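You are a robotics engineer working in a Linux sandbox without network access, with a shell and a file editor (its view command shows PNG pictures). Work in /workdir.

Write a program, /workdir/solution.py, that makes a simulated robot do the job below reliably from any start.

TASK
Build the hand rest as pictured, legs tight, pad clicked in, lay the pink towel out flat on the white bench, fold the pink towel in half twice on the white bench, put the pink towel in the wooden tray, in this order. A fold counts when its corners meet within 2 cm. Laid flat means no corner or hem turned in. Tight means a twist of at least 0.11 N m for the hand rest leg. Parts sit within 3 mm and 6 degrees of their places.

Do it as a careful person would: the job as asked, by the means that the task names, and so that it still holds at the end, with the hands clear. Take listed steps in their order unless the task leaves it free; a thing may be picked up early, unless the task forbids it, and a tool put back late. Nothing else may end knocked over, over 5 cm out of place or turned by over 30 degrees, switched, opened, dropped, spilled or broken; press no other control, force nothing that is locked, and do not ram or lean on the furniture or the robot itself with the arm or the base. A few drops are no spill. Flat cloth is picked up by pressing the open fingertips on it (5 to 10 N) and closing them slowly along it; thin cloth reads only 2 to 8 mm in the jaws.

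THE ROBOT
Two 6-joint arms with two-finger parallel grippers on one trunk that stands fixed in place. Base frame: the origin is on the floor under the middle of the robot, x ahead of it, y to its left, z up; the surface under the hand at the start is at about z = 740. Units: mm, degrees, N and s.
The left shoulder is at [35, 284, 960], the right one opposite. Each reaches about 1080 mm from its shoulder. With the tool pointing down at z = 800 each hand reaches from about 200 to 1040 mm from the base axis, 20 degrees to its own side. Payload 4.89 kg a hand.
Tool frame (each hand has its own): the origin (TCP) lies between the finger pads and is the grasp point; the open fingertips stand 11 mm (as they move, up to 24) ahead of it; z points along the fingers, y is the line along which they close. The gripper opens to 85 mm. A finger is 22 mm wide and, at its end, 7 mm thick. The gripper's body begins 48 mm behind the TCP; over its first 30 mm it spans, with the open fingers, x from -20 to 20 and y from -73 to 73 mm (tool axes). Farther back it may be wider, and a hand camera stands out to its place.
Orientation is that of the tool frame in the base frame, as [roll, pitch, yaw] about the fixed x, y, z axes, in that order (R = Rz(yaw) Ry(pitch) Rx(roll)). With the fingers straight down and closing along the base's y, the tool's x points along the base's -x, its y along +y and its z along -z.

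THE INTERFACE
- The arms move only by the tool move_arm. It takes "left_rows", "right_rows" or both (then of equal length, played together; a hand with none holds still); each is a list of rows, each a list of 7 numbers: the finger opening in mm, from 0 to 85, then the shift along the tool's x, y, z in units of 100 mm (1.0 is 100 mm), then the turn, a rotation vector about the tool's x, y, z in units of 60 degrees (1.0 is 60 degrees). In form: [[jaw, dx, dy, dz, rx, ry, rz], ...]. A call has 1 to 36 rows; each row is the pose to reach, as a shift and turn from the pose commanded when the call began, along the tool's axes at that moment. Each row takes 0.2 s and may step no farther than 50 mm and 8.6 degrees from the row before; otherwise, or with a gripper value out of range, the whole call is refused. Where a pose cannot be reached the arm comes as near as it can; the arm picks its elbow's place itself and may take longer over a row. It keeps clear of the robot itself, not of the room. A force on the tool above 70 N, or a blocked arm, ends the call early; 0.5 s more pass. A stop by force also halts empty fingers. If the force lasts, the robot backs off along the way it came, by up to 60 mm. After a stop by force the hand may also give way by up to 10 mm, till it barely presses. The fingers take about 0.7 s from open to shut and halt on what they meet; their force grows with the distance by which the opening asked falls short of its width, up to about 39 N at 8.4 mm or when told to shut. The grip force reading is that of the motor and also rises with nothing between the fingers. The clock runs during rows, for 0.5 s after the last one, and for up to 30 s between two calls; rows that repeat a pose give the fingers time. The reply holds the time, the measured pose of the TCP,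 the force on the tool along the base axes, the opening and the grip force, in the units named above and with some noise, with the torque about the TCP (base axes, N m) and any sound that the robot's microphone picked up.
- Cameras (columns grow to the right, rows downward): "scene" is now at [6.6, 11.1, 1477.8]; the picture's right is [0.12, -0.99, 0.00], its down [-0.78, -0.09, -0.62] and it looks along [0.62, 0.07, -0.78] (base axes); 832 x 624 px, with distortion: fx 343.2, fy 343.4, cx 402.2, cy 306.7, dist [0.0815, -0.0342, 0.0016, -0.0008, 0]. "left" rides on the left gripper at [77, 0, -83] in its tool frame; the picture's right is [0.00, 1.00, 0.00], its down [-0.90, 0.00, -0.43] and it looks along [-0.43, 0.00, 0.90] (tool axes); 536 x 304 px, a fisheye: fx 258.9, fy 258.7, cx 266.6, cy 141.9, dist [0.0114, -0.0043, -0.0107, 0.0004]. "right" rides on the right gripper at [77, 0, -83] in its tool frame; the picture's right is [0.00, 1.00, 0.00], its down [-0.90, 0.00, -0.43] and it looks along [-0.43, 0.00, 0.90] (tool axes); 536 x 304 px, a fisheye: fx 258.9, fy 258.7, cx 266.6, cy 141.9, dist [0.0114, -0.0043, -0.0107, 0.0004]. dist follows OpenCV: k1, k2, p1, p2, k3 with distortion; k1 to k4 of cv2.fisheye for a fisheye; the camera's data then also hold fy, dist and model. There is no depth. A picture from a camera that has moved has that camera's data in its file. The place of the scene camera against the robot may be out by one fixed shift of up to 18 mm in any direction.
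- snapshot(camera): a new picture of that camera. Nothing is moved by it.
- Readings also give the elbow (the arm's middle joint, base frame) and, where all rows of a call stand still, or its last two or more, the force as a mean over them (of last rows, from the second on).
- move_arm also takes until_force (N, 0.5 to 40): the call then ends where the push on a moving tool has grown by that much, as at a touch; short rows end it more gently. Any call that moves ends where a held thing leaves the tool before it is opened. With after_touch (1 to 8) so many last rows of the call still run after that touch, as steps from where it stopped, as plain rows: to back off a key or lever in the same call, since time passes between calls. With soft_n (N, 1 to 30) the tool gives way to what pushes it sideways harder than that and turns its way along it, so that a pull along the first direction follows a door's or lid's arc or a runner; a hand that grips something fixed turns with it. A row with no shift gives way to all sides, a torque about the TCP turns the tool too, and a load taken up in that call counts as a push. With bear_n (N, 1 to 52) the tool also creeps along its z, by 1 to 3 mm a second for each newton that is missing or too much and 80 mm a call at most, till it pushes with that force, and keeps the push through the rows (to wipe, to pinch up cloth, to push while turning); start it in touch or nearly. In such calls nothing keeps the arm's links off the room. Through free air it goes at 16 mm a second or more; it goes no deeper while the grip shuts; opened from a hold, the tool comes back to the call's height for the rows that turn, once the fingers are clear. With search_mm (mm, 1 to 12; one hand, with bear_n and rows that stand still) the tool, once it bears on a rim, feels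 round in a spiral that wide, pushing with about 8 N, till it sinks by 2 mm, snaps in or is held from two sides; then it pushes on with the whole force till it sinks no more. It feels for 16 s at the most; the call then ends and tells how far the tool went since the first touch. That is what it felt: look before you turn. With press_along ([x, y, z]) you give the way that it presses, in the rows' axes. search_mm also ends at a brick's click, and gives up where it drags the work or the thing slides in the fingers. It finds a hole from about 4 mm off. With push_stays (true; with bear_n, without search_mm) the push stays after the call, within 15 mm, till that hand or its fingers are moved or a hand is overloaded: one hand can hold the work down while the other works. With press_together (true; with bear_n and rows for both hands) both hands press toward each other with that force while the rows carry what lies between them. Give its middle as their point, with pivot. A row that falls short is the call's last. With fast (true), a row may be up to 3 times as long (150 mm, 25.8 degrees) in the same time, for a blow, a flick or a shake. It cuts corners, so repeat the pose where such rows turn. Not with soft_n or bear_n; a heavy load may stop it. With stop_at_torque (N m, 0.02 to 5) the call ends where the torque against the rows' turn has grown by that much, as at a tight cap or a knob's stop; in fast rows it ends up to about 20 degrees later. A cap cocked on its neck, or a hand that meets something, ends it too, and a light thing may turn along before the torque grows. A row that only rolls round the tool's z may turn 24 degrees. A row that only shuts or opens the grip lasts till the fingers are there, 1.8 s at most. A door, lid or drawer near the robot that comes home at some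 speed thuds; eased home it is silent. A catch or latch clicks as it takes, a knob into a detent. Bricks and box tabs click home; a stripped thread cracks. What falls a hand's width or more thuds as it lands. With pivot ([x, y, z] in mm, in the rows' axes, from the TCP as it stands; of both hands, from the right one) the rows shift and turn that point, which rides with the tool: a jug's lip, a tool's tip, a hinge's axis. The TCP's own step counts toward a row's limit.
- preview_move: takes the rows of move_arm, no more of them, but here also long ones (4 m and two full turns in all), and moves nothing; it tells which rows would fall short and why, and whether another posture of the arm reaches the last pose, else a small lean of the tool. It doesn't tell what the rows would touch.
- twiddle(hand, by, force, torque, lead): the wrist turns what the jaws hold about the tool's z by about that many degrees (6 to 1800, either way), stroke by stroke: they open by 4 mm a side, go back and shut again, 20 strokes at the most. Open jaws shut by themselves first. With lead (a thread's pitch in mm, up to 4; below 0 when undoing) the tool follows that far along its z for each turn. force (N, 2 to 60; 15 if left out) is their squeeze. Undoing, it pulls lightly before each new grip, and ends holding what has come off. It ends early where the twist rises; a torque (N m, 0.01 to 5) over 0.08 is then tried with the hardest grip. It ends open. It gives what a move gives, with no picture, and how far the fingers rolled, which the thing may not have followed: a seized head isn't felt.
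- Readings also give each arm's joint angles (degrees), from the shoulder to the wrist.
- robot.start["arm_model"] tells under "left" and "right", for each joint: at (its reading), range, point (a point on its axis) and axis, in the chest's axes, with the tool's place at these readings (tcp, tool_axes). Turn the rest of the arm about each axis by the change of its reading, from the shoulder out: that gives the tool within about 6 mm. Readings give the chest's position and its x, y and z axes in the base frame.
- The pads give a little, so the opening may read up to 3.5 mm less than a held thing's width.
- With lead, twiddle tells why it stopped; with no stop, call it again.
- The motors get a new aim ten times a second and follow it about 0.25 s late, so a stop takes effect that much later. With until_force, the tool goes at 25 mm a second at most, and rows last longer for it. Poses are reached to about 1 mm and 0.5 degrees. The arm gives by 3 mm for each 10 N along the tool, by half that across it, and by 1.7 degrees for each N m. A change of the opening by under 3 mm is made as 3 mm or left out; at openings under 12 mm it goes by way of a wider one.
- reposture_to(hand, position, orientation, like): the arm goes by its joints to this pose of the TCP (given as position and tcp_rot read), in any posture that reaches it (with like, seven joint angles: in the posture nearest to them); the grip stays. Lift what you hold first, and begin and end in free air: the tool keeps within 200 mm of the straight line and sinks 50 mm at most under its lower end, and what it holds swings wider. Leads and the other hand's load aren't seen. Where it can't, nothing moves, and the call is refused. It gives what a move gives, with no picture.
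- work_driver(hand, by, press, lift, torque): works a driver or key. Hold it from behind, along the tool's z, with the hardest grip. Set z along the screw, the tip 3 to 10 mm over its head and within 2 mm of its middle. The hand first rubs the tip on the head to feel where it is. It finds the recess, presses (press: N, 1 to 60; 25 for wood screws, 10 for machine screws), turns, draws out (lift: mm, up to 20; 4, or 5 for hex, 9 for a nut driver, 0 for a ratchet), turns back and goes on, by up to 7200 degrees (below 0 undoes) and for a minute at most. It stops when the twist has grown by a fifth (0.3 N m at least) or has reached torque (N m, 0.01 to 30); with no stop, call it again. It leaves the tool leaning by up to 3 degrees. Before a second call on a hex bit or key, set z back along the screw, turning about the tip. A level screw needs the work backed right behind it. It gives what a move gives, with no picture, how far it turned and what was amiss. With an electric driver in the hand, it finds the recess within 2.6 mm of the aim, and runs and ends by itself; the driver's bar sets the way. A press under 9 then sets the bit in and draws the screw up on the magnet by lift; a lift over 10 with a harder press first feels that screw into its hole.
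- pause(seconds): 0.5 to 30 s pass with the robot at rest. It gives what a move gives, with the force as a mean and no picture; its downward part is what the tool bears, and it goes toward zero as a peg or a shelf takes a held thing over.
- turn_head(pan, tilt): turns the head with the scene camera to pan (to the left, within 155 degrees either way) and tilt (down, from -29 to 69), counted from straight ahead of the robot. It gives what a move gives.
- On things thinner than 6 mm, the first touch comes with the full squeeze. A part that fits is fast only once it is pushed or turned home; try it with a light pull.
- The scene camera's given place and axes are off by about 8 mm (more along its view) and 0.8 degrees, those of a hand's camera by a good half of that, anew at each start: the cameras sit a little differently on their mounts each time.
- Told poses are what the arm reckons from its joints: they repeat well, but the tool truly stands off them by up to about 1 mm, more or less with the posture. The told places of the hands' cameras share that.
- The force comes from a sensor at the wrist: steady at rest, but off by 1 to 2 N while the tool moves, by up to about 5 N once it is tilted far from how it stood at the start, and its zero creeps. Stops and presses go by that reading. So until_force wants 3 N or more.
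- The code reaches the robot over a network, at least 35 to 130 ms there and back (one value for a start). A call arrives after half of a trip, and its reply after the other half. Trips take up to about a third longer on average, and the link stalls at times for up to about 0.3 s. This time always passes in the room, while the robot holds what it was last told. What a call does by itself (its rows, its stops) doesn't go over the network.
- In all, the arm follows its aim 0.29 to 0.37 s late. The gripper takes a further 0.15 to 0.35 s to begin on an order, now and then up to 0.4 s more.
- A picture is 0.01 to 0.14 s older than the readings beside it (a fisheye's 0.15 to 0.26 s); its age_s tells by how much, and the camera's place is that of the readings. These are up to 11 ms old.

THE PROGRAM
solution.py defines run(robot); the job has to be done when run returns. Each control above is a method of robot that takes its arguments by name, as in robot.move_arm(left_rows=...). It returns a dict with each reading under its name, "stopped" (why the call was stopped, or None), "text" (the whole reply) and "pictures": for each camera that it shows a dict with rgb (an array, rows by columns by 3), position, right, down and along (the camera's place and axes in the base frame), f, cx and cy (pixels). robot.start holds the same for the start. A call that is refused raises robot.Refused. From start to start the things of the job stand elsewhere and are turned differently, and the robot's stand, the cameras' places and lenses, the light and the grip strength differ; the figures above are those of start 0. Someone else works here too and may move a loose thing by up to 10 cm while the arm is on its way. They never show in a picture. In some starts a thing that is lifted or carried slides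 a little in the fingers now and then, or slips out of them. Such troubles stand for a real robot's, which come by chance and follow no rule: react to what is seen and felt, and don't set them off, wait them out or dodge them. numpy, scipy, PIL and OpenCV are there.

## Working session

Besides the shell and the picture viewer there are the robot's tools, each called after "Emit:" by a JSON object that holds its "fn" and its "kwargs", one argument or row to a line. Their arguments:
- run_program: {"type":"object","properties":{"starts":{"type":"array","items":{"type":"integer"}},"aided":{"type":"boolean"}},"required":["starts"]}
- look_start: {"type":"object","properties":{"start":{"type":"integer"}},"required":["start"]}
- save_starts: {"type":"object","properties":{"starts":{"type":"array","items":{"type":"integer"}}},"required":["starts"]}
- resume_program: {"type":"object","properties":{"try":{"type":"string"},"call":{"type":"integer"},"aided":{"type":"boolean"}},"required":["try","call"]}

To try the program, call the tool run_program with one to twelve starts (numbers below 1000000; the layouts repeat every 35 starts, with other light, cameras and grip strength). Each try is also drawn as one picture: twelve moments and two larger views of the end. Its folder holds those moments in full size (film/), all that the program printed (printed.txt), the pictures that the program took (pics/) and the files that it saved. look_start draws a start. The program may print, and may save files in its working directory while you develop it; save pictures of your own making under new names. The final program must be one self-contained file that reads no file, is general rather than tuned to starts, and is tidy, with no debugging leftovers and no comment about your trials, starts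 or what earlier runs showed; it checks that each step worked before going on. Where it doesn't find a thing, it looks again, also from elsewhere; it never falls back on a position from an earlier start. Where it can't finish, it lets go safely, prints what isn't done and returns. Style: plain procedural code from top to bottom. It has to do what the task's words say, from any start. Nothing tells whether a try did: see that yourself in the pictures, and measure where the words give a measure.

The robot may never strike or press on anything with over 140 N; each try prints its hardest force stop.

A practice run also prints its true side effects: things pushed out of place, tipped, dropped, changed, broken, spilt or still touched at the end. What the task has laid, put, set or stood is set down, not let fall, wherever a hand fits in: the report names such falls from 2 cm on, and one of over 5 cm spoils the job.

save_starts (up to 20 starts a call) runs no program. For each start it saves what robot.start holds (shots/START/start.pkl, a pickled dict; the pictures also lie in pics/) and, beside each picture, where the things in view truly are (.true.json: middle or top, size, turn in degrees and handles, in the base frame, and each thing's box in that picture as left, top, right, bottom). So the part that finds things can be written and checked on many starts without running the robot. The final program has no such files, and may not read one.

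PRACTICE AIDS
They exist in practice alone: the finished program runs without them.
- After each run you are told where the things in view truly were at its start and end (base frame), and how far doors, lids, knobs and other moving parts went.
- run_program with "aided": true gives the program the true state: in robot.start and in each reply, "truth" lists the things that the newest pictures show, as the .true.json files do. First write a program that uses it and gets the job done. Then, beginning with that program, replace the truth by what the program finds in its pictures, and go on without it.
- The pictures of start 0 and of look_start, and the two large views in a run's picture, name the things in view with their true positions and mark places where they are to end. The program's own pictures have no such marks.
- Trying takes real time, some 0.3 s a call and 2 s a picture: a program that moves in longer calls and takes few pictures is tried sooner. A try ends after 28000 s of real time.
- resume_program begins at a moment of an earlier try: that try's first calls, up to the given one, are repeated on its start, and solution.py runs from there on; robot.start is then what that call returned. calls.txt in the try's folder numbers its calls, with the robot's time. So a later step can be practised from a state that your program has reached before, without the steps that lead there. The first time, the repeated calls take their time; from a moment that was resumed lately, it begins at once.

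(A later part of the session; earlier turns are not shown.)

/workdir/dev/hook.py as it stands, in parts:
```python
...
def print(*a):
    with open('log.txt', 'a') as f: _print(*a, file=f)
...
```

```bash
cd /workdir; cat dev/v2.py | tail -40; cat dev/Q dev/N; cat dev/q.py; cat dev/ylib.py | head -70
```

```text
def variant(robot):
    V = [4, 11, 26, 34, 6, 0, 1, 2, 3, 18, 20, 8, which(robot)].index(which(robot))
    TRIM['aside'] = [56, 42][V % 2]; TRIM['lean1'] = [42, 48][V // 2 % 2]
    print('RESULT variant', {k: TRIM[k] for k in ('aside', 'lean1')})
def _C(): return np.array(_json.loads(open('towel.jsonl').readlines()[-1])[1]['own_corners'])
_carry = carry
def carry(paths, step):
    for n, goals in enumerate(zip(*paths.values())):
        _carry({h: [g] for h, g in zip(paths, goals)}, step)
        if state.get('last') == 'fold_across' and n in (2, 3):
            photo('right'); print('RESULT   stage', n, 'slid', _s(_C()[state['order'][0], :2] - state['near0']))
def _rep(tag, place):
    look('left', place[:2], 250, place[2] - 90); K = _C()[state['order']]; a = place[2]; R = np.array([[*way(a), 0], [*way(a+90), 0], [0, 0, 1]])
    print('RESULT   ', tag, 'spread %.0f' % np.linalg.norm(K[:, None, :2] - K[:, :2], axis=2).max(), _json.dumps(((K - K[0]) @ R.T)[1:].round().astype(int).tolist()).replace(' ', ''), 'top', _json.loads(open('towel.jsonl').readlines()[-1])[1]['top_z'])
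_fp = fold_and_put_away; _ft = find_towel
def find_towel(near):
    state['rim'] = _ft(near); return state['rim']
def fold_and_put_away():
    _fp(); rim = state['rim']; place = rectangle.__wrapped__(rim)[0]; a = place[2]; c = square_corners(rim)[3]
    P = lambda x, y, z: tips_at(pose(c + x * way(a) + y * way(a - 90), z, a - 90), 0)
    travel({'left': P(35, 35, 810)}, 0); move({'left': [P(35, 35, 752)]}, step=5, until_force=6); move({'left': [P(35, 35, 810)]}, step=10); _rep('PAT', place)
    travel({'left': P(110, 35, 810)}, 0); move({'left': [P(110, 35, 752)]}, step=4, until_force=4)
    z = measured('left')[2] - 24; print('RESULT    touch', round(z, 1))
    move({'left': [P(110, 35, z + 4), P(15, 35, z + 4), P(15, 35, 810)]}, step=10); _rep('STROKE', place)
#!/bin/bash
cd /workdir; (cat dev/carries.py; echo "def run(robot):"; echo "    rim = quick(robot); print('RESULT', '''$1'''[:100]); $1; fin()") | bash dev/Y q | cut -d'|' -f2
#!/bin/bash
cd /workdir; date; r=runs/$(ls runs | tail -1); echo "# $r"; grep -h "RESULT\|Error" $r/log.txt | cut -c8-140; ls $r/pics/*left.png | sed 's/.*pics.//; s/_left.png//' | tr '\n' ' '
STARTS = {0: [534.0, 455.0], 1: [527.0, 393.0], 2: [538.0, 502.0], 3: [489.0, 362.0], 4: [504.0, 504.0], 5: [475.0, 437.0], 6: [382.0, 307.0], 7: [583.0, 401.0], 8: [505.0, 545.0], 9: [503.0, 459.0], 10: [531.0, 380.0], 11: [610.0, 482.0], 12: [561.0, 460.0], 13: [495.0, 567.0], 14: [569.0, 373.0], 15: [479.0, 342.0], 16: [515.0, 518.0], 17: [459.0, 530.0], 18: [518.0, 337.0], 19: [399.0, 386.0], 20: [626.0, 356.0], 21: [435.0, 495.0], 22: [537.0, 417.0], 23: [497.0, 481.0], 24: [508.0, 450.0], 25: [534.0, 546.0], 26: [420.0, 452.0], 27: [536.0, 347.0], 28: [540.0, 508.0], 29: [551.0, 352.0], 30: [457.0, 451.0], 31: [536.0, 386.0], 32: [557.0, 322.0],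 33: [498.0, 409.0], 34: [484.0, 389.0]}
def which(robot):
    p = np.array([t for t in robot.start['truth'] if t['name'] == 'wooden tray' and 'centre' in t][0]['centre'][:2])
    return min(STARTS, key=lambda s: np.linalg.norm(p-STARTS[s]))
def towel_unmoved(*a): return True
_t0 = _time.time()
def tc():
    t = _json.loads(open('towel.jsonl').readlines()[-1])[1]; return np.array(t['own_corners']), t
def setup(robot):
    begin(_Robot(robot))
    for c in (*HANDS, 'scene'): state['cast'][c] = np.ones(3)
    T = state['robot'].snapshot(camera='scene')['truth']
    state['board'] = np.r_[[t for t in T if t['name'] == 'purple work board'][0]['centre'][:2], 0]
    state['rest'] = np.r_[state['board'][:2] + [45, 92], 0]
    state['tray'] = np.r_[lane(180, 400), 0]
    state['rim'] = find_towel(lane(120, 40))
    k = _T['wooden tray'][-1]; state['tray'] = np.r_[k[:2], wrap(k[4] + 90, 180)]
    state['layout'] = min(STARTS, key=lambda s: np.linalg.norm(k[:2] - STARTS[s]))
    state['order'] = ORDER.get(state['layout'])
    print('RESULT layout', state['layout'], _time.strftime('%H:%M:%S'))
def rep(tag, a=None):
    C, t = tc(); K = C[state['order']]; a = state['a'] if a is None else a; R = np.array([[*way(a), 0], [*way(a+90), 0], [0, 0, 1]])
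    return 'RESULT %-14s spread %.0f ' % (tag, np.linalg.norm(K[:, None, :2] - K[:, :2], axis=2).max()) + _json.dumps(((K - K[0]) @ R.T)[1:].round().astype(int).tolist()).replace(' ', '')
def survey_towel(tag, near=None):
    if near is not None: state['rim'] = find_towel(near)
    place, size, short = rectangle.__wrapped__(state['rim']); state['a'] = place[2]
    print(rep(tag), f'{size[0]:.0f}x{size[1]:.0f} s{short:.0f} top{tc()[1]["top_z"]:.0f} at', _s(np.round(place - (0 if near is None else np.r_[near[:2], 0]))).replace('.0', ''), _time.strftime('%H:%M'))
    return state['rim']
def peek(tag, hand='left'):
    photo(hand); C, t = tc(); a = state['a']; R = np.array([[*way(a), 0], [*way(a+90), 0], [0, 0, 1]]); p = measured(hand); tip = p[:3] + 24 * tool_axes(p)[:, 2]
    print('RESULT    %-10s w%.1f from tip' % (tag, reading(hand, 'width')), _json.dumps(((C[state['order']] - tip) @ R.T).round().astype(int).tolist()).replace(' ', ''))
ORDER = {18: [2, 1, 0, 3], 11: [2, 1, 0, 3], 0: [1, 2, 3, 0], 3: [1, 2, 3, 0], 2: [3, 0, 1, 2], 34: [1, 2, 3, 0], 8: [3, 0, 1, 2], 6: [0, 3, 2, 1], 4: [0, 3, 2, 1], 26: [2, 1, 0, 3], 1: [0, 3, 2, 1]}
def frame(rim):
    place, size, _ = rectangle.__wrapped__(rim); a = place[2]
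    return lambda x, y, z, yaw=0, pitch=0, roll=0, w=0, at=place: tips_at(pose(at[:2] + x * way(at[2]) + y * way(at[2] + 90), z, at[2] + yaw, pitch, roll), w), size / 2
def by_hem(rim, aside=42, inset=34, w=70, lift=True):
    P, (L, W) = frame(rim); x, y = inset - L, W - aside; to = np.r_[lane(120, 40), 0]
    pinch({'left': P(x, y, 750, -90, -12, 8, w)}, rim, w); peek('pinched')
    if lift:
        carry({'left': [P(x + 40, y, 850, -90, -12, 8), P(x + 110, y, 975, -90, -12, 8), P(94, y, 960, -90, -12, at=to)]}, 18); peek('hanging')
        carry({'left': [P(xx, y, z - 6, -90, -12, r, at=to) for xx, z, r in ((94, 891, 0), (35, 861, 0), (-12, 811, 15), (-38, 770, 15))]}, 18); peek('laid')
    else: carry({'left': [P(x, y, 764, -90, -12, 15)]}, 18)
    release(['left'], w)
def by_crease(rim, y=15, inset=14, w=44, roll=-15, lean=-30):
    P, (L, W) = frame(rim); x = L - inset; to = np.r_[lane(120, 40), 0]
    pinch({'left': P(x, y, 750, -90, -12, roll, w)}, rim, w); peek('pinched')
    carry({'left': [P(x - 40, y, 850, -90, -12, roll), P(x - 130, y, 975, -90, -12, roll), P(-115, y, 960, -90, -12, lean, at=to)]}, 18); peek('hanging')
    carry({'left': [P(xx, y, z, -90, -12, lean, at=to) for xx, z in ((-115, 925), (-30, 885), (40, 830), (90, 760))]}, 18); peek('laid')
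    release(['left'], 44)
def by_side(rim, x=-10, inset=34, w=70, up=65):
    P, (L, W) = frame(rim); y = W - inset
    pinch({'left': P(x, y, 750, 0, 0, -8, w)}, rim, w); peek('pinched')
    carry({'left': [P(x, y + 10, 740 + up, 0, 0, -8), P(x, y + 50, 740 + up, 0, 0, -15), P(x, y + 85, 764, 0, 0, -15)]}, 18); peek('laid')
    release(['left'], w)
def gather(grip, w, toward, step=5):
    travel({'left': shifted(grip, [0, 0, 35])}, w, hold=2)
    move({'left': [grip]}, step=5, until_force=5); p = aim('left')
    play({'left': [(shifted(p, (w - max(o, 14)) / 2 * toward), o) for o in [w] * 3 + list(range(w - step, 14, -step)) + [0]]}, bear_n=6)
    move({'left': [shifted(aim('left'), [0, 0, 30])]}, step=15)
def by_edge(rim, x=0, inset=17, w=60, roll=12, hang=False, lean=12):
    P, (L, W) = frame(rim); y = inset - W; a = rectangle.__wrapped__(rim)[0][2]
    gather(P(x, y, 748, 0, 0, roll, w), w, way(a + 90)); peek('pinched'); y += (w - 14) / 2
    if not hang:
        carry({'left': [P(x, y, 795, 0, 0, roll), P(x, y - 50, 795, 0, 0, roll), P(x, y - 75, 764, 0, 0, roll)]}, 18); peek('laid')
    else:
        to = state['tray']
        carry({'left': [P(x, y + 25, 830, 0, 0, roll), P(x, y + 80, 930, 0, 0, roll), P(x, 70, 930, 0, 0, lean, at=to)]}, 18); peek('hanging')
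        carry({'left': [P(x, yy, z, 0, 0, lean, at=to) for yy, z in ((70, 858), (20, 825), (-15, 795), (-40, 770))]}, 18); peek('laid')
    release(['left'], w)
def by_long_hems(rim, x=-5, inset=18, w=60, roll=-12, z=812):
    P, (L, W) = frame(rim); y = W - inset; a = rectangle.__wrapped__(rim)[0][2]; to = state['tray']
    gather(P(x, y, 748, 0, 0, roll, w), w, way(a - 90)); peek('pinched'); y -= (w - 14) / 2
    carry({'left': [P(x, y, z, 0, 0, roll), P(x, -105, z, 0, 0, roll, at=to)]}, 18); peek('at rim')
    carry({'left': [P(x, -20, z, 0, 0, roll, at=to)]}, 18); peek('over')
    carry({'left': [P(x, 10, 800, 0, 0, roll, at=to), P(x, 32, 770, 0, 0, roll, at=to)]}, 18); peek('laid')
    release(['left'], w)
def dress(P, x, y, dx, dy, n=3, w=0, yaw=-90):
    travel({'left': P(x, y, 785, yaw, 0, 0, w)}, w, clear=820)
    move({'left': [P(x, y, 748, yaw, 0, 0, w)]}, step=3, until_force=3); z = aim('left')[2] - P(x, y, 0, yaw, 0, 0, w)[2]
    move({'left': [P(x + dx, y + dy, z, yaw, 0, 0, w)]}, step=2, **({'bear_n': n} if n else {})); f = reading('left', 'wrist_force')
    move({'left': [shifted(aim('left'), [0, 0, 60])]}, step=15); photo('left')
    print(rep(f'dress {dx},{dy} n{n}'), 'z%.0f' % z, _s(f), 'A', _s(tc()[0][state['order'][0]]), 'top', tc()[1]['top_z'])
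def hem_to_tray(rim, aside=42, inset=34, w=70, end=-50, z=770, tl=15, roll=8):
    P, (L, W) = frame(rim); x, y = inset - L, W - aside; to = state['tray']
    pinch({'left': P(x, y, 750, -90, -12, roll, w)}, rim, w); peek('pinched')
    carry({'left': [P(x + 40, y, 850, -90, -12, 8), P(x + 110, y, 975, -90, -12, 8), P(94, y, 985, -90, -12, at=to), P(94, y, 966, -90, -12, at=to)]}, 25); state['a'] = to[2]; y -= 8
    carry({'left': [P(xx, y, zz, -94, -12, r, at=to) for xx, zz, r in ((94, 891, 0), (35, 861, 0), (-12, 811, tl), (end, z, tl))]}, 18); peek('laid')
    release(['left'], w); photo('left'); print(rep('released'), 'top', tc()[1]['top_z'])
    return lambda *a, **k: P(*a, **k, at=to)
def quick(robot):
    begin(_Robot(robot))
    for c in (*HANDS, 'scene'): state['cast'][c] = np.ones(3)
    state.update(board=np.array([500., -245, 0]), rest=np.array([545., -153, 0]), tray=np.array([484., 389, 8]), order=[1, 2, 3, 0], a=9)
    K = np.array([beside(np.array([424.5, 94, 9]), a * 97.7, b * 70.8) for a, b in ((-1, -1), (1, -1), (1, 1), (-1, 1), (-1, -1))])
    return np.vstack([np.linspace(p, q, 70, endpoint=False) for p, q in zip(K, K[1:])])
def fin():
    look('left', state['tray'][:2] - [60, 0], 200, -90, 25); t = tc()[1]; c = np.array(t['corners'])
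    print(rep('end'), 'top', t['top_z'], 'A', _s(tc()[0][1]), 'size %.0f %.0f' % (distance(c[0], c[1]), distance(c[1], c[2])), _time.strftime('%H:%M'))
def square_up(rim, aside=42, inset=34, w=70, dx=35, z=797, tl=-18):
    P, (L, W) = frame(rim); x, y = inset - L, W - aside
    pinch({'left': P(x, y, 750, -90, -12, 8, w)}, rim, w); peek('pinched')
    carry({'left': [P(x + dx, y, z, -90, -12, tl)]}, 18)
    release(['left'], w); return survey_towel('squared', lane(110, 40))
def run(robot):
    rim = quick(robot); print('RESULT', '''hem_to_tray(square_up(rim), end=-32, z=803, tl=-18)'''[:100]); hem_to_tray(square_up(rim), end=-32, z=803, tl=-18); fin()
def towel_unmoved(*a): return True
_t0 = _time.time()
def tc():
    t = _json.loads(open('towel.jsonl').readlines()[-1])[1]; return np.array(t['own_corners']), t
def setup(robot):
    begin(_Robot(robot))
    for c in (*HANDS, 'scene'): state['cast'][c] = np.ones(3)
    T = state['robot'].snapshot(camera='scene')['truth']
    state['board'] = np.r_[[t for t in T if t['name'] == 'purple work board'][0]['centre'][:2], 0]
    state['rest'] = np.r_[state['board'][:2] + [45, 92], 0]
    state['tray'] = np.r_[lane(180, 400), 0]
    state['rim'] = find_towel(lane(120, 40))
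    k = _T['wooden tray'][-1]; state['tray'] = np.r_[k[:2], wrap(k[4] + 90, 180)]
    state['layout'] = min(STARTS, key=lambda s: np.linalg.norm(k[:2] - STARTS[s]))
    state['order'] = ORDER.get(state['layout'])
    print('RESULT layout', state['layout'], _time.strftime('%H:%M:%S'))
def rep(tag, a=None):
    C, t = tc(); K = C[state['order']]; a = state['a'] if a is None else a; R = np.array([[*way(a), 0], [*way(a+90), 0], [0, 0, 1]])
    return 'RESULT %-14s spread %.0f ' % (tag, np.linalg.norm(K[:, None, :2] - K[:, :2], axis=2).max()) + _json.dumps(((K - K[0]) @ R.T)[1:].round().astype(int).tolist()).replace(' ', '')
def survey_towel(tag, near=None):
    if near is not None: state['rim'] = find_towel(near)
    place, size, short = rectangle.__wrapped__(state['rim']); state['a'] = place[2]
    print(rep(tag), f'{size[0]:.0f}x{size[1]:.0f} s{short:.0f} top{tc()[1]["top_z"]:.0f} at', _s(np.round(place - (0 if near is None else np.r_[near[:2], 0]))).replace('.0', ''), _time.strftime('%H:%M'))
    return state['rim']
def peek(tag, hand='left'):
    photo(hand); C, t = tc(); a = state['a']; R = np.array([[*way(a), 0], [*way(a+90), 0], [0, 0, 1]]); p = measured(hand); tip = p[:3] + 24 * tool_axes(p)[:, 2]
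    print('RESULT    %-10s w%.1f from tip' % (tag, reading(hand, 'width')), _json.dumps(((C[state['order']] - tip) @ R.T).round().astype(int).tolist()).replace(' ', ''))
ORDER = {18: [2, 1, 0, 3], 11: [2, 1, 0, 3], 0: [1, 2, 3, 0], 3: [1, 2, 3, 0], 2: [3, 0, 1, 2], 34: [1, 2, 3, 0], 8: [3, 0, 1, 2], 6: [0, 3, 2, 1], 4: [0, 3, 2, 1], 26: [2, 1, 0, 3], 1: [0, 3, 2, 1]}
```

```bash
cd /workdir; bash dev/Q "P = hem_to_tray(rim, end=-32, z=801, tl=-15); x0 = (tc()[0][1][:2] - state['tray'][:2]) @ way(state['tray'][2]); y0 = (tc()[0][1][:2] - state['tray'][:2]) @ way(state['tray'][2] + 90); print('RESULT', x0, y0); dress(P, x0 + 75, y0 - 50, -20, 0, 0); dress(P, x0 + 75, y0 - 50, -20, 0, 0); dress(P, x0 + 55, y0 - 50, 20, 0, 0); dress(P, x0 + 55, y0 - 50, 20, 0, 0); dress(P, x0 + 55, y0 - 50, 20, 0, 0); dress(P, x0 + 110, y0 - 50, -30, 0, 0)"
```

```text
 lines 1228
```

Emit:
{"fn": "resume_program", "kwargs": {
  "try": "029_start174",
  "call": 282,
  "aided": true
}}

```text
start 174: the program ran to its end; ended at 828 s after 50 calls; force stops 0; side effects: none; picture: runs/043_start174/film.png
truly, at the start (base frame, mm): hand rest deck middle [545.0, -247.0, 754.0], turned 0.0 degrees; hand rest leg middle [354.0, -295.0, 780.0], turned -7.0 degrees; hand rest leg middle [374.0, -138.0, 780.0], turned -148.0 degrees; wrist pad middle [594.0, -387.0, 761.0], turned -8.0 degrees; pink towel middle [519.0, 76.0, 768.0], its own corners [[433.0, 141.0, 743.0], [558.0, 82.0, 742.0], [485.0, -42.0, 743.0], [520.0, 197.0, 743.0]], 20% lying open; white bench top [695.0, 90.0, 740.0], turned 90.0 degrees; wooden tray top [484.0, 389.0, 746.0], turned -82.0 degrees; purple work board middle [500.0, -245.0, 747.0], turned -90.0 degrees; leaflet middle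 [814.0, 441.0, 873.0], turned -97.0 degrees; hand rest base middle [545.0, -153.0, 756.0], turned 0.0 degrees; wooden tray middle [484.0, 389.0, 754.0], turned -82.0 degrees
truly, at the end (base frame, mm): hand rest deck middle [544.0, -153.0, 825.0], turned 0.0 degrees; hand rest leg middle [609.0, -153.0, 792.0], turned -4.0 degrees; hand rest leg middle [479.0, -153.0, 792.0], turned -145.0 degrees; wrist pad middle [544.0, -153.0, 843.0], turned 0.0 degrees; pink towel middle [467.0, 384.0, 759.0], its own corners [[367.0, 418.0, 765.0], [372.0, 419.0, 749.0], [361.0, 417.0, 753.0], [354.0, 414.0, 760.0]], 26% lying open; white bench top [695.0, 90.0, 740.0], turned 90.0 degrees; wooden tray top [484.0, 389.0, 746.0], turned -82.0 degrees; wooden tray middle [484.0, 389.0, 754.0], turned -82.0 degrees; purple work board middle [500.0, -245.0, 747.0], turned -90.0 degrees; hand rest base middle [544.0, -153.0, 756.0], turned 0.0 degrees; leaflet middle [814.0, 441.0, 873.0], turned -97.0 degrees
```

```bash
cd /workdir; bash dev/N
```

```text
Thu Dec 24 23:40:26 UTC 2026
# runs/043_start174
P = hem_to_tray(rim, end=-32, z=801, tl=-15); x0 = (tc()[0][1][:2] - state['tray'][:2]) @ way(state[
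   pinched    w18.0 from tip [[-4,29,-8],[-14,33,-6],[-20,30,-7],[-19,27,22]]
   laid       w16.7 from tip [[-9,28,-10],[-15,32,0],[-22,28,2],[-10,26,27]]
released       spread 13 [[-7,1,6],[-8,2,12],[6,3,18]] top 781.0
-107.86427183995556 44.444334401992926
dress -20,0 n0 spread 10 [[-9,2,5],[-10,2,11],[-1,4,17]] z760 [1.9,0.5,2.5] A [370.0,419.0,749.0] top 776.0
dress -20,0 n0 spread 15 [[-10,2,3],[-14,5,8],[-9,5,15]] z760 [1.2,0.3,2.2] A [369.0,419.0,749.0] top 777.0
dress 20,0 n0  spread 14 [[-10,1,5],[-14,4,12],[-3,0,17]] z759 [-2.4,-0.2,3.6] A [371.0,419.0,749.0] top 784.0
dress 20,0 n0  spread 12 [[-4,-2,5],[-7,-1,13],[5,-2,17]] z759 [-3.6,-0.1,2.8] A [372.0,419.0,750.0] top 786.0
dress 20,0 n0  spread 16 [[-3,-3,5],[-5,-2,13],[10,0,17]] z760 [-2.0,-0.3,2.2] A [373.0,419.0,751.0] top 783.0
dress -30,0 n0 spread 19 [[-11,0,4],[-19,-2,11],[-5,0,16]] z759 [2.6,-0.1,3.5] A [372.0,419.0,749.0] top 778.0
end            spread 19 [[-11,0,4],[-19,-2,11],[-5,0,16]] top 778.0 A [372.0,419.0,749.0] size 133 175 23:39
319 325 334 337 343 348 353 358 363 369 371 
```

```bash
cd /workdir; for s in 248 262 256; do echo "### $s"; awk '/RESULT f=1/{f=1} f{print} /RESULT.*F2/{if(f) exit}' runs/042_start$s/log.txt | grep -v "snap\|rectangle" | cut -c1-230; done; grep -n "fold_across" -A14 runs/029_start174/solution.py 2>/dev/null | head -40; ls runs/029_start174
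```

```text
### 248
RESULT f=1 388x144 s10 top57 F1 [-5,0,5] [-8,4,14] yaw 0 vis [[-6,-1],[4,2]]
  towel_unmoved (left <(518, 2)>) -> True
  towel_unmoved (right <(518, 2)>) -> True
      TRUE towel [[315,147,748],[691,151,747],[697,147,743],[320,147,743]] [753.0, 0.52]
      #107 t203 {'until_force': 5} l [688.1,127.6,772.7] F[0.4,0.3,0.9] w40.0 r [676.8,18.2,772.0] F[-0.2,-1.2,0.3] w40.0 
      TRUE towel [[323,144,748],[692,130,744],[698,128,743],[328,144,743]] [762.0, 0.49]
      #108 t207 {'bear_n': 6} l [688.1,125.8,770.1] F[0.8,-2.2,6.6] w8.0 r [676.4,21.1,769.2] F[-0.5,1.0,7.4] w10.9 
      TRUE towel [[328,144,748],[692,130,781],[698,128,781],[332,144,743]] [798.0, 0.47]
 pinch ({left:[687.5,127.6,772.5,0.6,0.0,0.0],right:[676.6,18.1,771.3,-89.4,-19.0,0.0]} <(518, 2)>) -> (left right)
      TRUE towel [[328,144,748],[641,129,833],[647,127,832],[332,144,743]] [850.0, 0.41]
      TRUE towel [[328,144,748],[552,129,870],[557,127,869],[332,144,743]] [883.0, 0.3]
      TRUE towel [[328,144,748],[487,128,851],[493,126,851],[332,144,743]] [864.0, 0.27]
      TRUE towel [[328,144,748],[420,124,801],[426,123,801],[332,144,743]] [814.0, 0.25]
      TRUE towel [[326,142,748],[396,125,772],[401,123,772],[330,143,743]] [785.0, 0.24]
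      TRUE towel [[325,141,748],[393,140,775],[406,129,770],[330,141,743]] [806.0, 0.24]
      TRUE towel [[325,141,748],[305,138,750],[311,138,762],[330,141,743]] [771.0, 0.26]
fold_across (<(518, 2)>) -> None
RESULT f=2 200x141 s13 top71 F2 w8/11 gap0 spread 25 [[-5,0,5],[-25,-1,7],[-19,-1,19]] slid [9,-7] 6
### 262
RESULT f=1 383x146 s8 top55 F1 [-1,2,6] [-2,2,8] yaw 0 vis [[-3,1],[1,2]]
  towel_unmoved (left <(517, 2)>) -> True
  towel_unmoved (right <(517, 2)>) -> True
      TRUE towel [[656,248,743],[279,246,743],[278,248,749],[654,251,747]] [755.0, 0.51]
      #256 t488 {'until_force': 5} l [645.9,228.9,772.9] F[-0.1,-1.1,0.1] w40.0 r [635.2,119.3,771.3] F[-0.9,0.3,1.3] w40.0 
      TRUE towel [[654,229,742],[288,240,743],[287,241,749],[652,231,743]] [760.0, 0.48]
      #257 t491 {'bear_n': 6} l [646.5,227.5,770.2] F[-2.3,-4.1,6.3] w7.6 r [635.2,122.4,770.3] F[-1.0,2.7,8.1] w7.6 
      TRUE towel [[654,229,779],[294,237,743],[293,239,749],[652,231,779]] [796.0, 0.47]
 pinch ({left:[646.2,228.7,772.5,0.4,0.0,0.0],right:[635.0,119.3,771.3,-89.6,-19.0,0.0]} <(517, 2)>) -> (left right)
      TRUE towel [[603,228,830],[294,237,743],[292,239,749],[601,229,830]] [847.0, 0.41]
      TRUE towel [[514,228,868],[294,237,743],[292,239,749],[512,230,868]] [882.0, 0.3]
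      TRUE towel [[450,229,849],[294,237,743],[292,239,749],[448,230,849]] [863.0, 0.27]
      TRUE towel [[388,225,801],[294,237,743],[292,239,749],[386,227,801]] [815.0, 0.25]
      TRUE towel [[364,224,772],[283,233,744],[282,234,750],[362,226,772]] [785.0, 0.25]
      TRUE towel [[367,231,768],[283,232,743],[282,234,749],[359,241,778]] [786.0, 0.25]
      TRUE towel [[366,233,769],[283,232,743],[282,234,749],[355,245,782]] [786.0, 0.25]
fold_across (<(517, 2)>) -> None
RESULT f=None 182x141 s8 top86 F2 w8/7 gap29 spread 84 [[-1,2,6],[73,2,39],[82,-12,26]] slid [2,-14] 9
### 256
RESULT f=1 388x143 s10 top56 F1 [-8,3,3] [-8,5,3] yaw 1 vis [[-7,1],[4,2]]
  towel_unmoved (left <(518, 2)>) -> True
  towel_unmoved (right <(518, 2)>) -> True
      TRUE towel [[799,195,743],[422,194,743],[414,197,746],[791,201,746]] [752.0, 0.52]
      #164 t334 {'until_force': 5} l [789.2,177.7,772.8] F[0.2,0.0,0.3] w40.1 r [777.7,68.2,771.5] F[-0.7,0.5,-0.2] w40.1 
      TRUE towel [[799,179,743],[431,187,743],[423,189,746],[791,180,742]] [762.0, 0.49]
      #165 t339 {'bear_n': 6} l [789.0,176.0,771.1] F[0.8,-3.4,5.2] w9.2 r [777.8,71.0,769.9] F[-1.7,3.2,6.7] w7.5 
      TRUE towel [[799,179,779],[433,186,743],[424,188,747],[791,180,778]] [797.0, 0.48]
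 pinch ({left:[789.1,177.5,772.5,0.5,0.0,0.0],right:[778.0,68.1,771.3,-89.5,-19.0,0.0]} <(518, 2)>) -> (left right)
      TRUE towel [[749,179,832],[433,186,743],[424,188,746],[741,179,831]] [849.0, 0.42]
      TRUE towel [[660,177,869],[433,186,743],[424,188,746],[652,178,866]] [883.0, 0.32]
      TRUE towel [[595,177,850],[433,186,743],[424,188,746],[587,178,847]] [863.0, 0.3]
      TRUE towel [[526,174,802],[432,186,743],[424,188,746],[519,175,799]] [815.0, 0.27]
      TRUE towel [[502,174,772],[424,182,743],[415,184,746],[494,174,769]] [784.0, 0.26]
      TRUE towel [[505,183,776],[423,182,743],[414,184,746],[492,188,782]] [789.0, 0.27]
      TRUE towel [[430,180,764],[423,182,743],[414,184,747],[422,186,762]] [770.0, 0.27]
fold_across (<(518, 2)>) -> None
RESULT f=2 198x142 s8 top70 F2 w9/7 gap16 spread 16 [[-9,3,4],[0,4,19],[7,-3,21]] slid [-1,-12] 8
953:def fold_across(rim):
954-    """Takes the far end of the doubled towel over to the near end. Let go just short of it, the hems unroll onto it."""
955-    _, _, far, near = square_corners(rim)
956-    yaw = bearing(far - near)
957-    hands = pinch(hem_poses(far, yaw, -7, 752, TRIM['pick'], 13, 40), rim)
958-    if len(hands) < 2 or reading('left', 'width') < 5:
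959-        put_back(hands)
960-        return
961-    near = near + TRIM['dy'] * way(yaw - 90)
962-    drop = TRIM['drop']
963-    stages = [hem_poses(far, yaw, -60, 835, 0, 12), hem_poses(far, yaw, -150, 870, 10, 6), hem_poses(far, yaw, -215, 850, drop),
964-              hem_poses(near, yaw, TRIM['off'] + 25, TRIM['z'] + 30, drop), hem_poses(near, yaw, TRIM['off'], TRIM['z'], drop)]
965-    carry({hand: [stage[hand] for stage in stages] for hand in hands}, 18)
966-    release(hands)
967-
--
1009:            (fold_lengthwise, fold_across, put_in_tray)[folds](rim)
1010-            step_aside(HANDS if folds < 2 else [])
1011-    raise RuntimeError('the towel does not come right')
1012-
1013-
1014-# ---------------------------------------------------------------- the job
1015-
1016-def give_up(trouble):
1017-    """Sets down whatever the hands hold, takes them clear, and says what is left to do."""
1018-    print(f'Stopped: {trouble}. Not done: {", ".join(STEPS[state["done"]:]) or "take the hands clear"}.')
1019-    try:
1020-        loaded = [hand for hand in HANDS if state['opening'][hand] == 0]
1021-        if loaded:
1022-            move({hand: [np.r_[aim(hand)[:2], 775, aim(hand)[3:]]] for hand in loaded}, step=5, until_force=5)
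1023-            release(loaded, 85)
--
1091:for _name in 'calibrate match_block fit spot_legs grasp touch_down seat screw_on_leg lay_deck click_pad find_tray spot_tray pinch hold_up drag_across drag_along part_unmoved towel_unmoved can_reach lay_doubled fold_lengthwise fold_across put_in_tray rectangle'.split():
1092-    if _name in globals(): _trace(_name)
1093-STARTS = {0: [534.0, 455.0], 1: [527.0, 393.0], 2: [538.0, 502.0], 3: [489.0, 362.0], 4: [504.0, 504.0], 5: [475.0, 437.0], 6: [382.0, 307.0], 7: [583.0, 401.0], 8: [505.0, 545.0], 9: [503.0, 459.0], 10: [531.0, 380.0], 11: [610.0, 482.0], 12: [561.0, 460.0], 13: [495.0, 567.0], 14: [569.0, 373.0], 15: [479.0, 342.0], 16: [515.0, 518.0], 17: [459.0, 530.0], 18: [518.0, 337.0], 19: [399.0, 386.0], 20: [626.0, 356.0], 21: [435.0, 495.0], 22: [537.0, 417.0], 23: [497.0, 481.0], 24: [508.0, 450.0], 25: [534.0, 546.0], 26: [420.0, 452.0], 27: [536.0, 347.0], 28: [540.0, 508.0], 29: [551.0, 352.0], 30: [457.0, 451.0], 31: [536.0, 386.0], 32: [557.0, 322.0], 33: [498.0, 409.0], 34: [484.0, 389.0]}
1094-def which(robot):
1095-    p = np.array([t for t in robot.start['truth'] if t['name'] == 'wooden tray' and 'centre' in t][0]['centre'][:2])
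1096-    return min(STARTS, key=lambda s: np.linalg.norm(p-STARTS[s]))
1097-_fi = folds_in; _t0 = _time.time(); _LIMIT = [65]
1098-def folds_in(rim):
calls.txt
film
film.png
log.txt
pics
printed.txt
solution.py
towel.jsonl
```

```bash
cd /workdir; ls runs | cut -d_ -f1 | uniq -c | tr '\n' ';'; echo; for r in 022 026 035; do echo "=== $r"; grep -h "^TRIM" $(ls -d runs/${r}_* | head -1)/solution.py; bash dev/R $r | grep "variant\|ROSS\| F2 " | cut -c1-150; done; grep -h "^TRIM" runs/029_start174/solution.py
```

```text
      1 003;      1 004;      3 005;      6 006;     12 007;      1 008;      1 009;      1 010;     10 011;      1 012;     10 013;      8 014;     10 015;     12 016;     12 017;      1 018;      1 019;      1 020;      1 021;      1 022;      1 023;      1 024;      1 025;     12 026;      1 027;      1 028;     12 029;      1 030;      1 031;      1 032;      1 033;      1 034;     12 035;      1 036;      1 037;      1 038;      1 039;      1 040;      1 041;     12 042;      1 043;
=== 022
TRIM = {'lean1': 30, 'pick': 0, 'drop': 30, 'off': 66, 'dy': 0, 'z': 772, 'roll': 8, 'inset': 30, 'w': 70, 'tl': 20}
=== 026
TRIM = {'lean1': 30, 'pick': -15, 'drop': 15, 'off': 69, 'dy': 3, 'z': 772, 'aside': 56, 'inset': 34, 'tl': 0}
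variant {pick: -15, tl: 0, lean1: 30}
variant {pick: -15, tl: 15, lean1: 42}
variant {pick: -15, tl: 15, lean1: 42}
f=2 194x144 s8 open0.26 top772 ROSS spread 16 [[2,8,4],[3,1,21],[15,4,24]] slid [8,-10]
variant {pick: -15, tl: 15, lean1: 30}
f=2 193x145 s9 open0.27 top772 ROSS spread 15 [[0,10,4],[-6,11,17],[8,6,22]] slid [1,-12]
variant {pick: -15, tl: 0, lean1: 30}
variant {pick: -15, tl: 0, lean1: 42}
f=2 198x145 s16 open0.27 top779 ROSS spread 18 [[4,6,7],[-8,7,12],[10,9,25]] slid [-2,-11]
variant {pick: 0, tl: 0, lean1: 42}
f=2 192x143 s12 open0.26 top771 ROSS spread 15 [[-1,7,6],[-9,-1,19],[4,-7,25]] slid [-2,-13]
variant {pick: 0, tl: 15, lean1: 42}
f=2 199x143 s12 open0.26 top770 ROSS spread 16 [[-1,7,5],[-13,-4,20],[3,-6,22]] slid [-1,-13]
variant {pick: 0, tl: 0, lean1: 30}
f=2 202x142 s15 open0.27 top773 ROSS spread 22 [[3,9,5],[-18,3,4],[-2,-3,24]] slid [5,-10]
variant {pick: 0, tl: 15, lean1: 30}
variant {pick: -15, tl: 0, lean1: 42}
f=1 386x144 s11 open0.51 top763 ROSS spread 379 [[3,5,5],[379,2,7],[378,0,1]] slid [12,-8]
f=2 200x145 s19 open0.27 top774 ROSS spread 22 [[4,5,5],[-18,7,6],[-4,2,23]] slid [15,-18]
variant {pick: -15, tl: 15, lean1: 30}
=== 035
TRIM = {'near': 7, 'far': 1, 'steady': True, 'inset': 22, 'w': 40, 'roll': 6, 'off': 80, 'dy': 3, 'drag': 802, 'x': -8}
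variant P0 6.5 808
f=2 201x151 s16 top69 F2 w8/6 spread 23 [[6,7,2],[-16,14,4],[1,11,22]] slid [4,-13] -7
variant P2 8 808
f=None 195x158 s14 top72 F2 w8/8 spread 30 [[-11,-24,4],[-10,-24,12],[-7,-29,22]] slid [5,2] -1
variant P2 6.5 796
f=2 194x150 s13 top73 F2 w7/6 spread 23 [[0,8,6],[-6,-13,15],[10,-13,24]] slid [-2,1] -5
variant P1 8 796
f=2 198x155 s13 top78 F2 w8/7 spread 29 [[-7,-17,14],[5,-21,15],[18,-23,21]] slid [13,8] 1
variant P0 8 808
f=2 197x146 s8 top71 F2 w8/7 spread 21 [[-5,-21,2],[-9,-5,5],[2,-10,21]] slid [12,-9] -5
variant P2 6.5 796
f=2 197x150 s12 top78 F2 w8/7 spread 25 [[-3,9,7],[-10,-10,21],[4,-14,22]] slid [5,1] -5
variant P2 8 808
f=2 197x152 s11 top70 F2 w7/8 spread 25 [[-9,-24,3],[0,-19,17],[6,-21,20]] slid [7,1] -2
variant P1 6.5 796
f=None 197x160 s23 top72 F2 w8/8 spread 31 [[1,6,11],[-12,-22,15],[2,-25,23]] slid [10,13] 0
variant P2 6.5 808
f=None 203x163 s27 top70 F2 w8/7 spread 39 [[2,4,10],[-25,-24,8],[-6,-27,20]] slid [10,-3] -12
variant P1 8 808
variant P0 6.5 796
f=None 213x153 s16 top71 F2 w6/6 spread 62 [[-7,-28,3],[25,2,5],[47,3,16]] slid [9,-4] -3
variant P0 6.5 796
f=2 204x144 s18 top72 F2 w8/6 spread 23 [[4,3,6],[-18,-4,12],[1,-5,21]] slid [9,-6] -4
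variant P2 8 796
f=None 195x163 s15 top72 F2 w7/8 spread 36 [[-14,-25,7],[-11,-30,16],[-6,-36,23]] slid [5,3] -2
variant P1 6.5 796
f=2 195x155 s18 top71 F2 w8/7 spread 27 [[-1,7,5],[0,-15,16],[15,-15,24]] slid [9,13] 1
variant P0 8 796
f=None 203x156 s16 top69 F2 w6/6 spread 45 [[12,23,1],[18,29,4],[31,32,11]] slid [13,-11] -3
variant P0 8 796
f=2 196x149 s13 top74 F2 w8/8 spread 25 [[-6,-24,4],[-13,-5,7],[-9,-11,22]] slid [2,-10] -9
variant P2 6.5 808
f=None 201x155 s29 top81 F2 w8/8 spread 33 [[3,7,8],[-16,-20,12],[3,-21,23]] slid [9,5] -4
variant P1 8 796
f=2 198x148 s11 top74 F2 w8/8 spread 26 [[-9,-24,5],[1,-11,11],[8,-13,22]] slid [7,5] 0
variant P1 6.5 808
f=2 192x154 s15 top73 F2 w9/7 spread 26 [[-2,4,7],[-9,-17,18],[4,-21,25]] slid [8,2] -3
TRIM = {'lean1': 42, 'pick': 0, 'drop': 15, 'off': 80, 'dy': 3, 'z': 772, 'aside': 56, 'inset': 34, 'tl': 15}grep: /workdir/runs/035_start240/log.txt: No such file or directory
grep: /workdir/runs/035_start240/log.txt: No such file or directory
```

```bash
cd /workdir; cat > /tmp/f2.py <<'E'
import glob,re,json,numpy as np
for f in sorted(glob.glob('runs/0[234][2569]_start*/log.txt')):
    if f[5:8] not in ('026','029','035','042'): continue
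    L=open(f).read().split('\n')
    for i,l in enumerate(L):
        if l.startswith('fold_across'):
            j=i
            while not L[j].lstrip().startswith('pinch'): j-=1
            k=j
            while 'bear_n' not in L[k]: k-=1
            w=re.findall(r' w([\d.]+)',L[k]); P=re.findall(r'[lr] (\[[^\]]*\])',L[k])
            T=[np.array(json.loads(re.search(r'\[\[.*?\]\]',x).group()),float) for x in L[k-1:i] if 'TRUE towel' in x]
            if len(T)<8: continue
            o=np.argsort(T[0][:,0]); n=o[:2]; h=o[2:]
            if T[2][n,2].mean()>T[2][h,2].mean(): continue
            N=[t[n].mean(0) for t in T]; H=[t[h].mean(0) for t in T]
            lp=json.loads(P[0])
            print(f[5:8],f[14:17],'w',w,'hem-tip %3.0f'%(H[0][0]-lp[0]),'near',[int(x[0]-N[0][0]) for x in N[-5:]],'hem-near',[int(a[0]-b[0]) for a,b in zip(H[-4:],N[-4:])],'unroll %.0f'%(H[-3][0]-H[-1][0]),'dy',[int(a[1]-b[1]) for a,b in zip(H[-3:],N[-3:])])
E
python3 /tmp/f2.py
```

```text
026 147 w ['8.0', '8.4'] hem-tip  -4 near [2, 2, 0, 0, 0] hem-near [88, 65, 65, 8] unroll 57 dy [-10, 0, -1]
026 150 w ['8.0', '7.6'] hem-tip  -0 near [3, 3, -5, -6, -6] hem-near [90, 73, 74, 0] unroll 74 dy [-5, 5, 3]
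026 157 w ['7.9', '6.5'] hem-tip  -3 near [4, 4, -8, -8, -8] hem-near [90, 79, 79, -1] unroll 80 dy [-9, -2, 5]
026 159 w ['8.5', '8.5'] hem-tip   2 near [4, 4, -8, -8, -9] hem-near [91, 79, 75, -1] unroll 81 dy [-8, 2, -8]
026 163 w ['7.6', '10.4'] hem-tip  -0 near [5, 3, -8, -9, -9] hem-near [89, 76, 76, -3] unroll 80 dy [-8, 1, -9]
026 165 w ['8.0', '6.3'] hem-tip  -0 near [4, 4, -4, -5, -6] hem-near [86, 70, 69, -11] unroll 84 dy [-11, -2, -5]
026 173 w ['6.7', '4.3'] hem-tip  -9 near [4, 4, -6, -6, -6] hem-near [78, 63, 65, -13] unroll 76 dy [-9, 2, 1]
029 144 w ['7.0', '4.1'] hem-tip   2 near [4, 4, -7, -8, -7] hem-near [96, 84, 85, 1] unroll 83 dy [-12, 0, 5]
029 146 w ['6.9', '7.3'] hem-tip  -4 near [0, 1, -13, -14, -14] hem-near [90, 80, 84, 0] unroll 81 dy [-6, 2, -1]
029 151 w ['7.6', '6.3'] hem-tip  -3 near [5, 5, -7, -7, -7] hem-near [90, 79, 82, 2] unroll 78 dy [-12, 1, 5]
029 166 w ['8.8', '5.2'] hem-tip   3 near [3, 3, -6, -7, -7] hem-near [97, 81, 78, 5] unroll 76 dy [-9, 4, -2]
029 174 w ['7.9', '9.5'] hem-tip  -2 near [4, 4, -7, -9, -10] hem-near [91, 77, 79, 0] unroll 80 dy [-7, 4, -1]
029 175 w ['8.4', '5.7'] hem-tip   4 near [3, 3, -5, -6, -6] hem-near [95, 78, 75, 1] unroll 78 dy [-8, 3, -3]
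029 176 w ['9.0', '3.9'] hem-tip  -1 near [3, 3, -10, -10, -11] hem-near [91, 79, 78, 2] unroll 78 dy [-7, 4, -1]
029 177 w ['10.1', '9.8'] hem-tip   6 near [2, 1, -6, -8, -8] hem-near [102, 84, 86, 8] unroll 79 dy [-8, 2, -1]
029 178 w ['7.5', '9.6'] hem-tip   4 near [2, 2, 2, 1, 1] hem-near [96, 71, 69, 18] unroll 54 dy [-15, -2, -2]
029 183 w ['8.0', '3.2'] hem-tip  -3 near [0, 0, -10, -12, -12] hem-near [94, 80, 85, 9] unroll 74 dy [-7, 0, 6]
029 193 w ['6.8', '4.7'] hem-tip  -1 near [3, 3, -3, -5, -5] hem-near [91, 72, 75, 6] unroll 68 dy [-11, 2, 4]
035 212 w ['6.7', '8.0'] hem-tip  19 near [5, 5, -2, -3, -3] hem-near [92, 74, 79, -11] unroll 86 dy [7, -2, -7]
035 212 w ['8.3', '7.7'] hem-tip  36 near [4, 4, 0, 0, 0] hem-near [111, 88, 86, -2] unroll 91 dy [24, 10, 14]
035 213 w ['6.9', '7.1'] hem-tip  31 near [4, 4, -3, -6, -6] hem-near [99, 82, 86, 3] unroll 82 dy [26, 14, 16]
035 213 w ['7.6', '8.1'] hem-tip  31 near [4, 4, 1, 1, 0] hem-near [110, 89, 88, 14] unroll 76 dy [26, 14, 13]
035 216 w ['7.7', '8.4'] hem-tip  18 near [5, 5, 2, 2, 2] hem-near [98, 75, 78, -1] unroll 76 dy [7, -9, -2]
035 216 w ['6.6', '8.4'] hem-tip  34 near [5, 5, -1, -2, -2] hem-near [98, 78, 74, 0] unroll 80 dy [24, 8, 17]
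035 220 w ['8.0', '7.1'] hem-tip  33 near [5, 5, 2, 1, 1] hem-near [106, 84, 80, 8] unroll 76 dy [21, 3, 8]
035 220 w ['8.0', '8.0'] hem-tip  30 near [5, 5, 4, 6, 6] hem-near [99, 75, 73, -5] unroll 78 dy [35, 26, 26]
035 221 w ['7.0', '9.0'] hem-tip  32 near [5, 5, 1, 1, 1] hem-near [96, 73, 70, -10] unroll 84 dy [34, 22, 30]
035 225 w ['6.4', '6.4'] hem-tip  17 near [2, 2, -1, -1, -1] hem-near [113, 89, 87, 39] unroll 50 dy [-2, -8, -18]
035 227 w ['6.5', '8.2'] hem-tip  15 near [4, 4, 1, 1, 1] hem-near [94, 81, 72, -10] unroll 92 dy [20, -3, 6]
035 227 w ['8.2', '7.1'] hem-tip  36 near [4, 4, -1, -2, -2] hem-near [109, 90, 92, -1] unroll 92 dy [25, 19, 20]
035 229 w ['7.6', '7.6'] hem-tip  30 near [4, 4, 2, 1, 1] hem-near [98, 75, 77, 8] unroll 68 dy [35, 30, 18]
035 229 w ['6.8', '7.2'] hem-tip  21 near [6, 6, 3, 1, 1] hem-near [107, 86, 88, 17] unroll 70 dy [-4, -16, -20]
035 230 w ['7.5', '8.1'] hem-tip  17 near [5, 5, -5, -5, -5] hem-near [98, 83, 85, -8] unroll 92 dy [4, -12, -3]
035 230 w ['8.5', '8.5'] hem-tip  36 near [4, 4, 4, 3, 3] hem-near [101, 76, 75, -7] unroll 84 dy [32, 16, 24]
035 235 w ['8.9', '7.6'] hem-tip  33 near [6, 6, 2, 1, 1] hem-near [110, 90, 89, 9] unroll 83 dy [23, 17, 0]
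035 237 w ['8.9', '8.9'] hem-tip  29 near [5, 5, 3, 3, 3] hem-near [101, 77, 73, 0] unroll 78 dy [32, 14, 21]
042 247 w ['8.4', '6.0'] hem-tip   7 near [6, 5, -1, -3, -3] hem-near [94, 76, 74, -9] unroll 86 dy [-6, 9, 1]
042 248 w ['8.0', '10.9'] hem-tip   7 near [4, 4, 2, 2, 2] hem-near [93, 70, 72, -19] unroll 90 dy [-18, -6, -3]
042 251 w ['9.2', '7.2'] hem-tip   6 near [0, 0, -1, -1, -2] hem-near [98, 74, 74, 2] unroll 73 dy [-10, 4, 1]
042 253 w ['6.8', '8.0'] hem-tip   4 near [2, 2, -5, -5, -5] hem-near [99, 81, 77, 1] unroll 80 dy [-7, -5, 3]
042 256 w ['9.2', '7.5'] hem-tip   6 near [1, 1, -7, -8, -8] hem-near [94, 78, 80, 7] unroll 72 dy [-9, 2, 0]
042 258 w ['7.2', '8.8'] hem-tip   6 near [1, 1, -7, -8, -8] hem-near [95, 79, 79, -8] unroll 88 dy [-8, 5, 5]
042 262 w ['7.6', '7.6'] hem-tip   6 near [5, 5, -5, -5, -5] hem-near [94, 80, 80, 78] unroll 2 dy [-8, 3, 6]
042 264 w ['8.0', '7.2'] hem-tip   7 near [4, 4, -4, -4, -4] hem-near [92, 75, 74, 25] unroll 50 dy [-5, 7, -7]
042 265 w ['7.1', '6.5'] hem-tip   5 near [2, -1, -10, -10, -10] hem-near [98, 82, 81, -2] unroll 84 dy [-5, 4, 0]
042 270 w ['10.4', '10.4'] hem-tip   6 near [1, 1, -4, -6, -6] hem-near [98, 79, 82, 7] unroll 74 dy [-10, 1, 2]
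042 272 w ['9.2', '5.9'] hem-tip  10 near [4, 4, -4, -5, -5] hem-near [98, 81, 75, 68] unroll 14 dy [-3, 14, 16]
042 275 w ['7.5', '8.1'] hem-tip   6 near [1, 1, -6, -6, -6] hem-near [96, 78, 81, 3] unroll 76 dy [-9, 6, -1]
```

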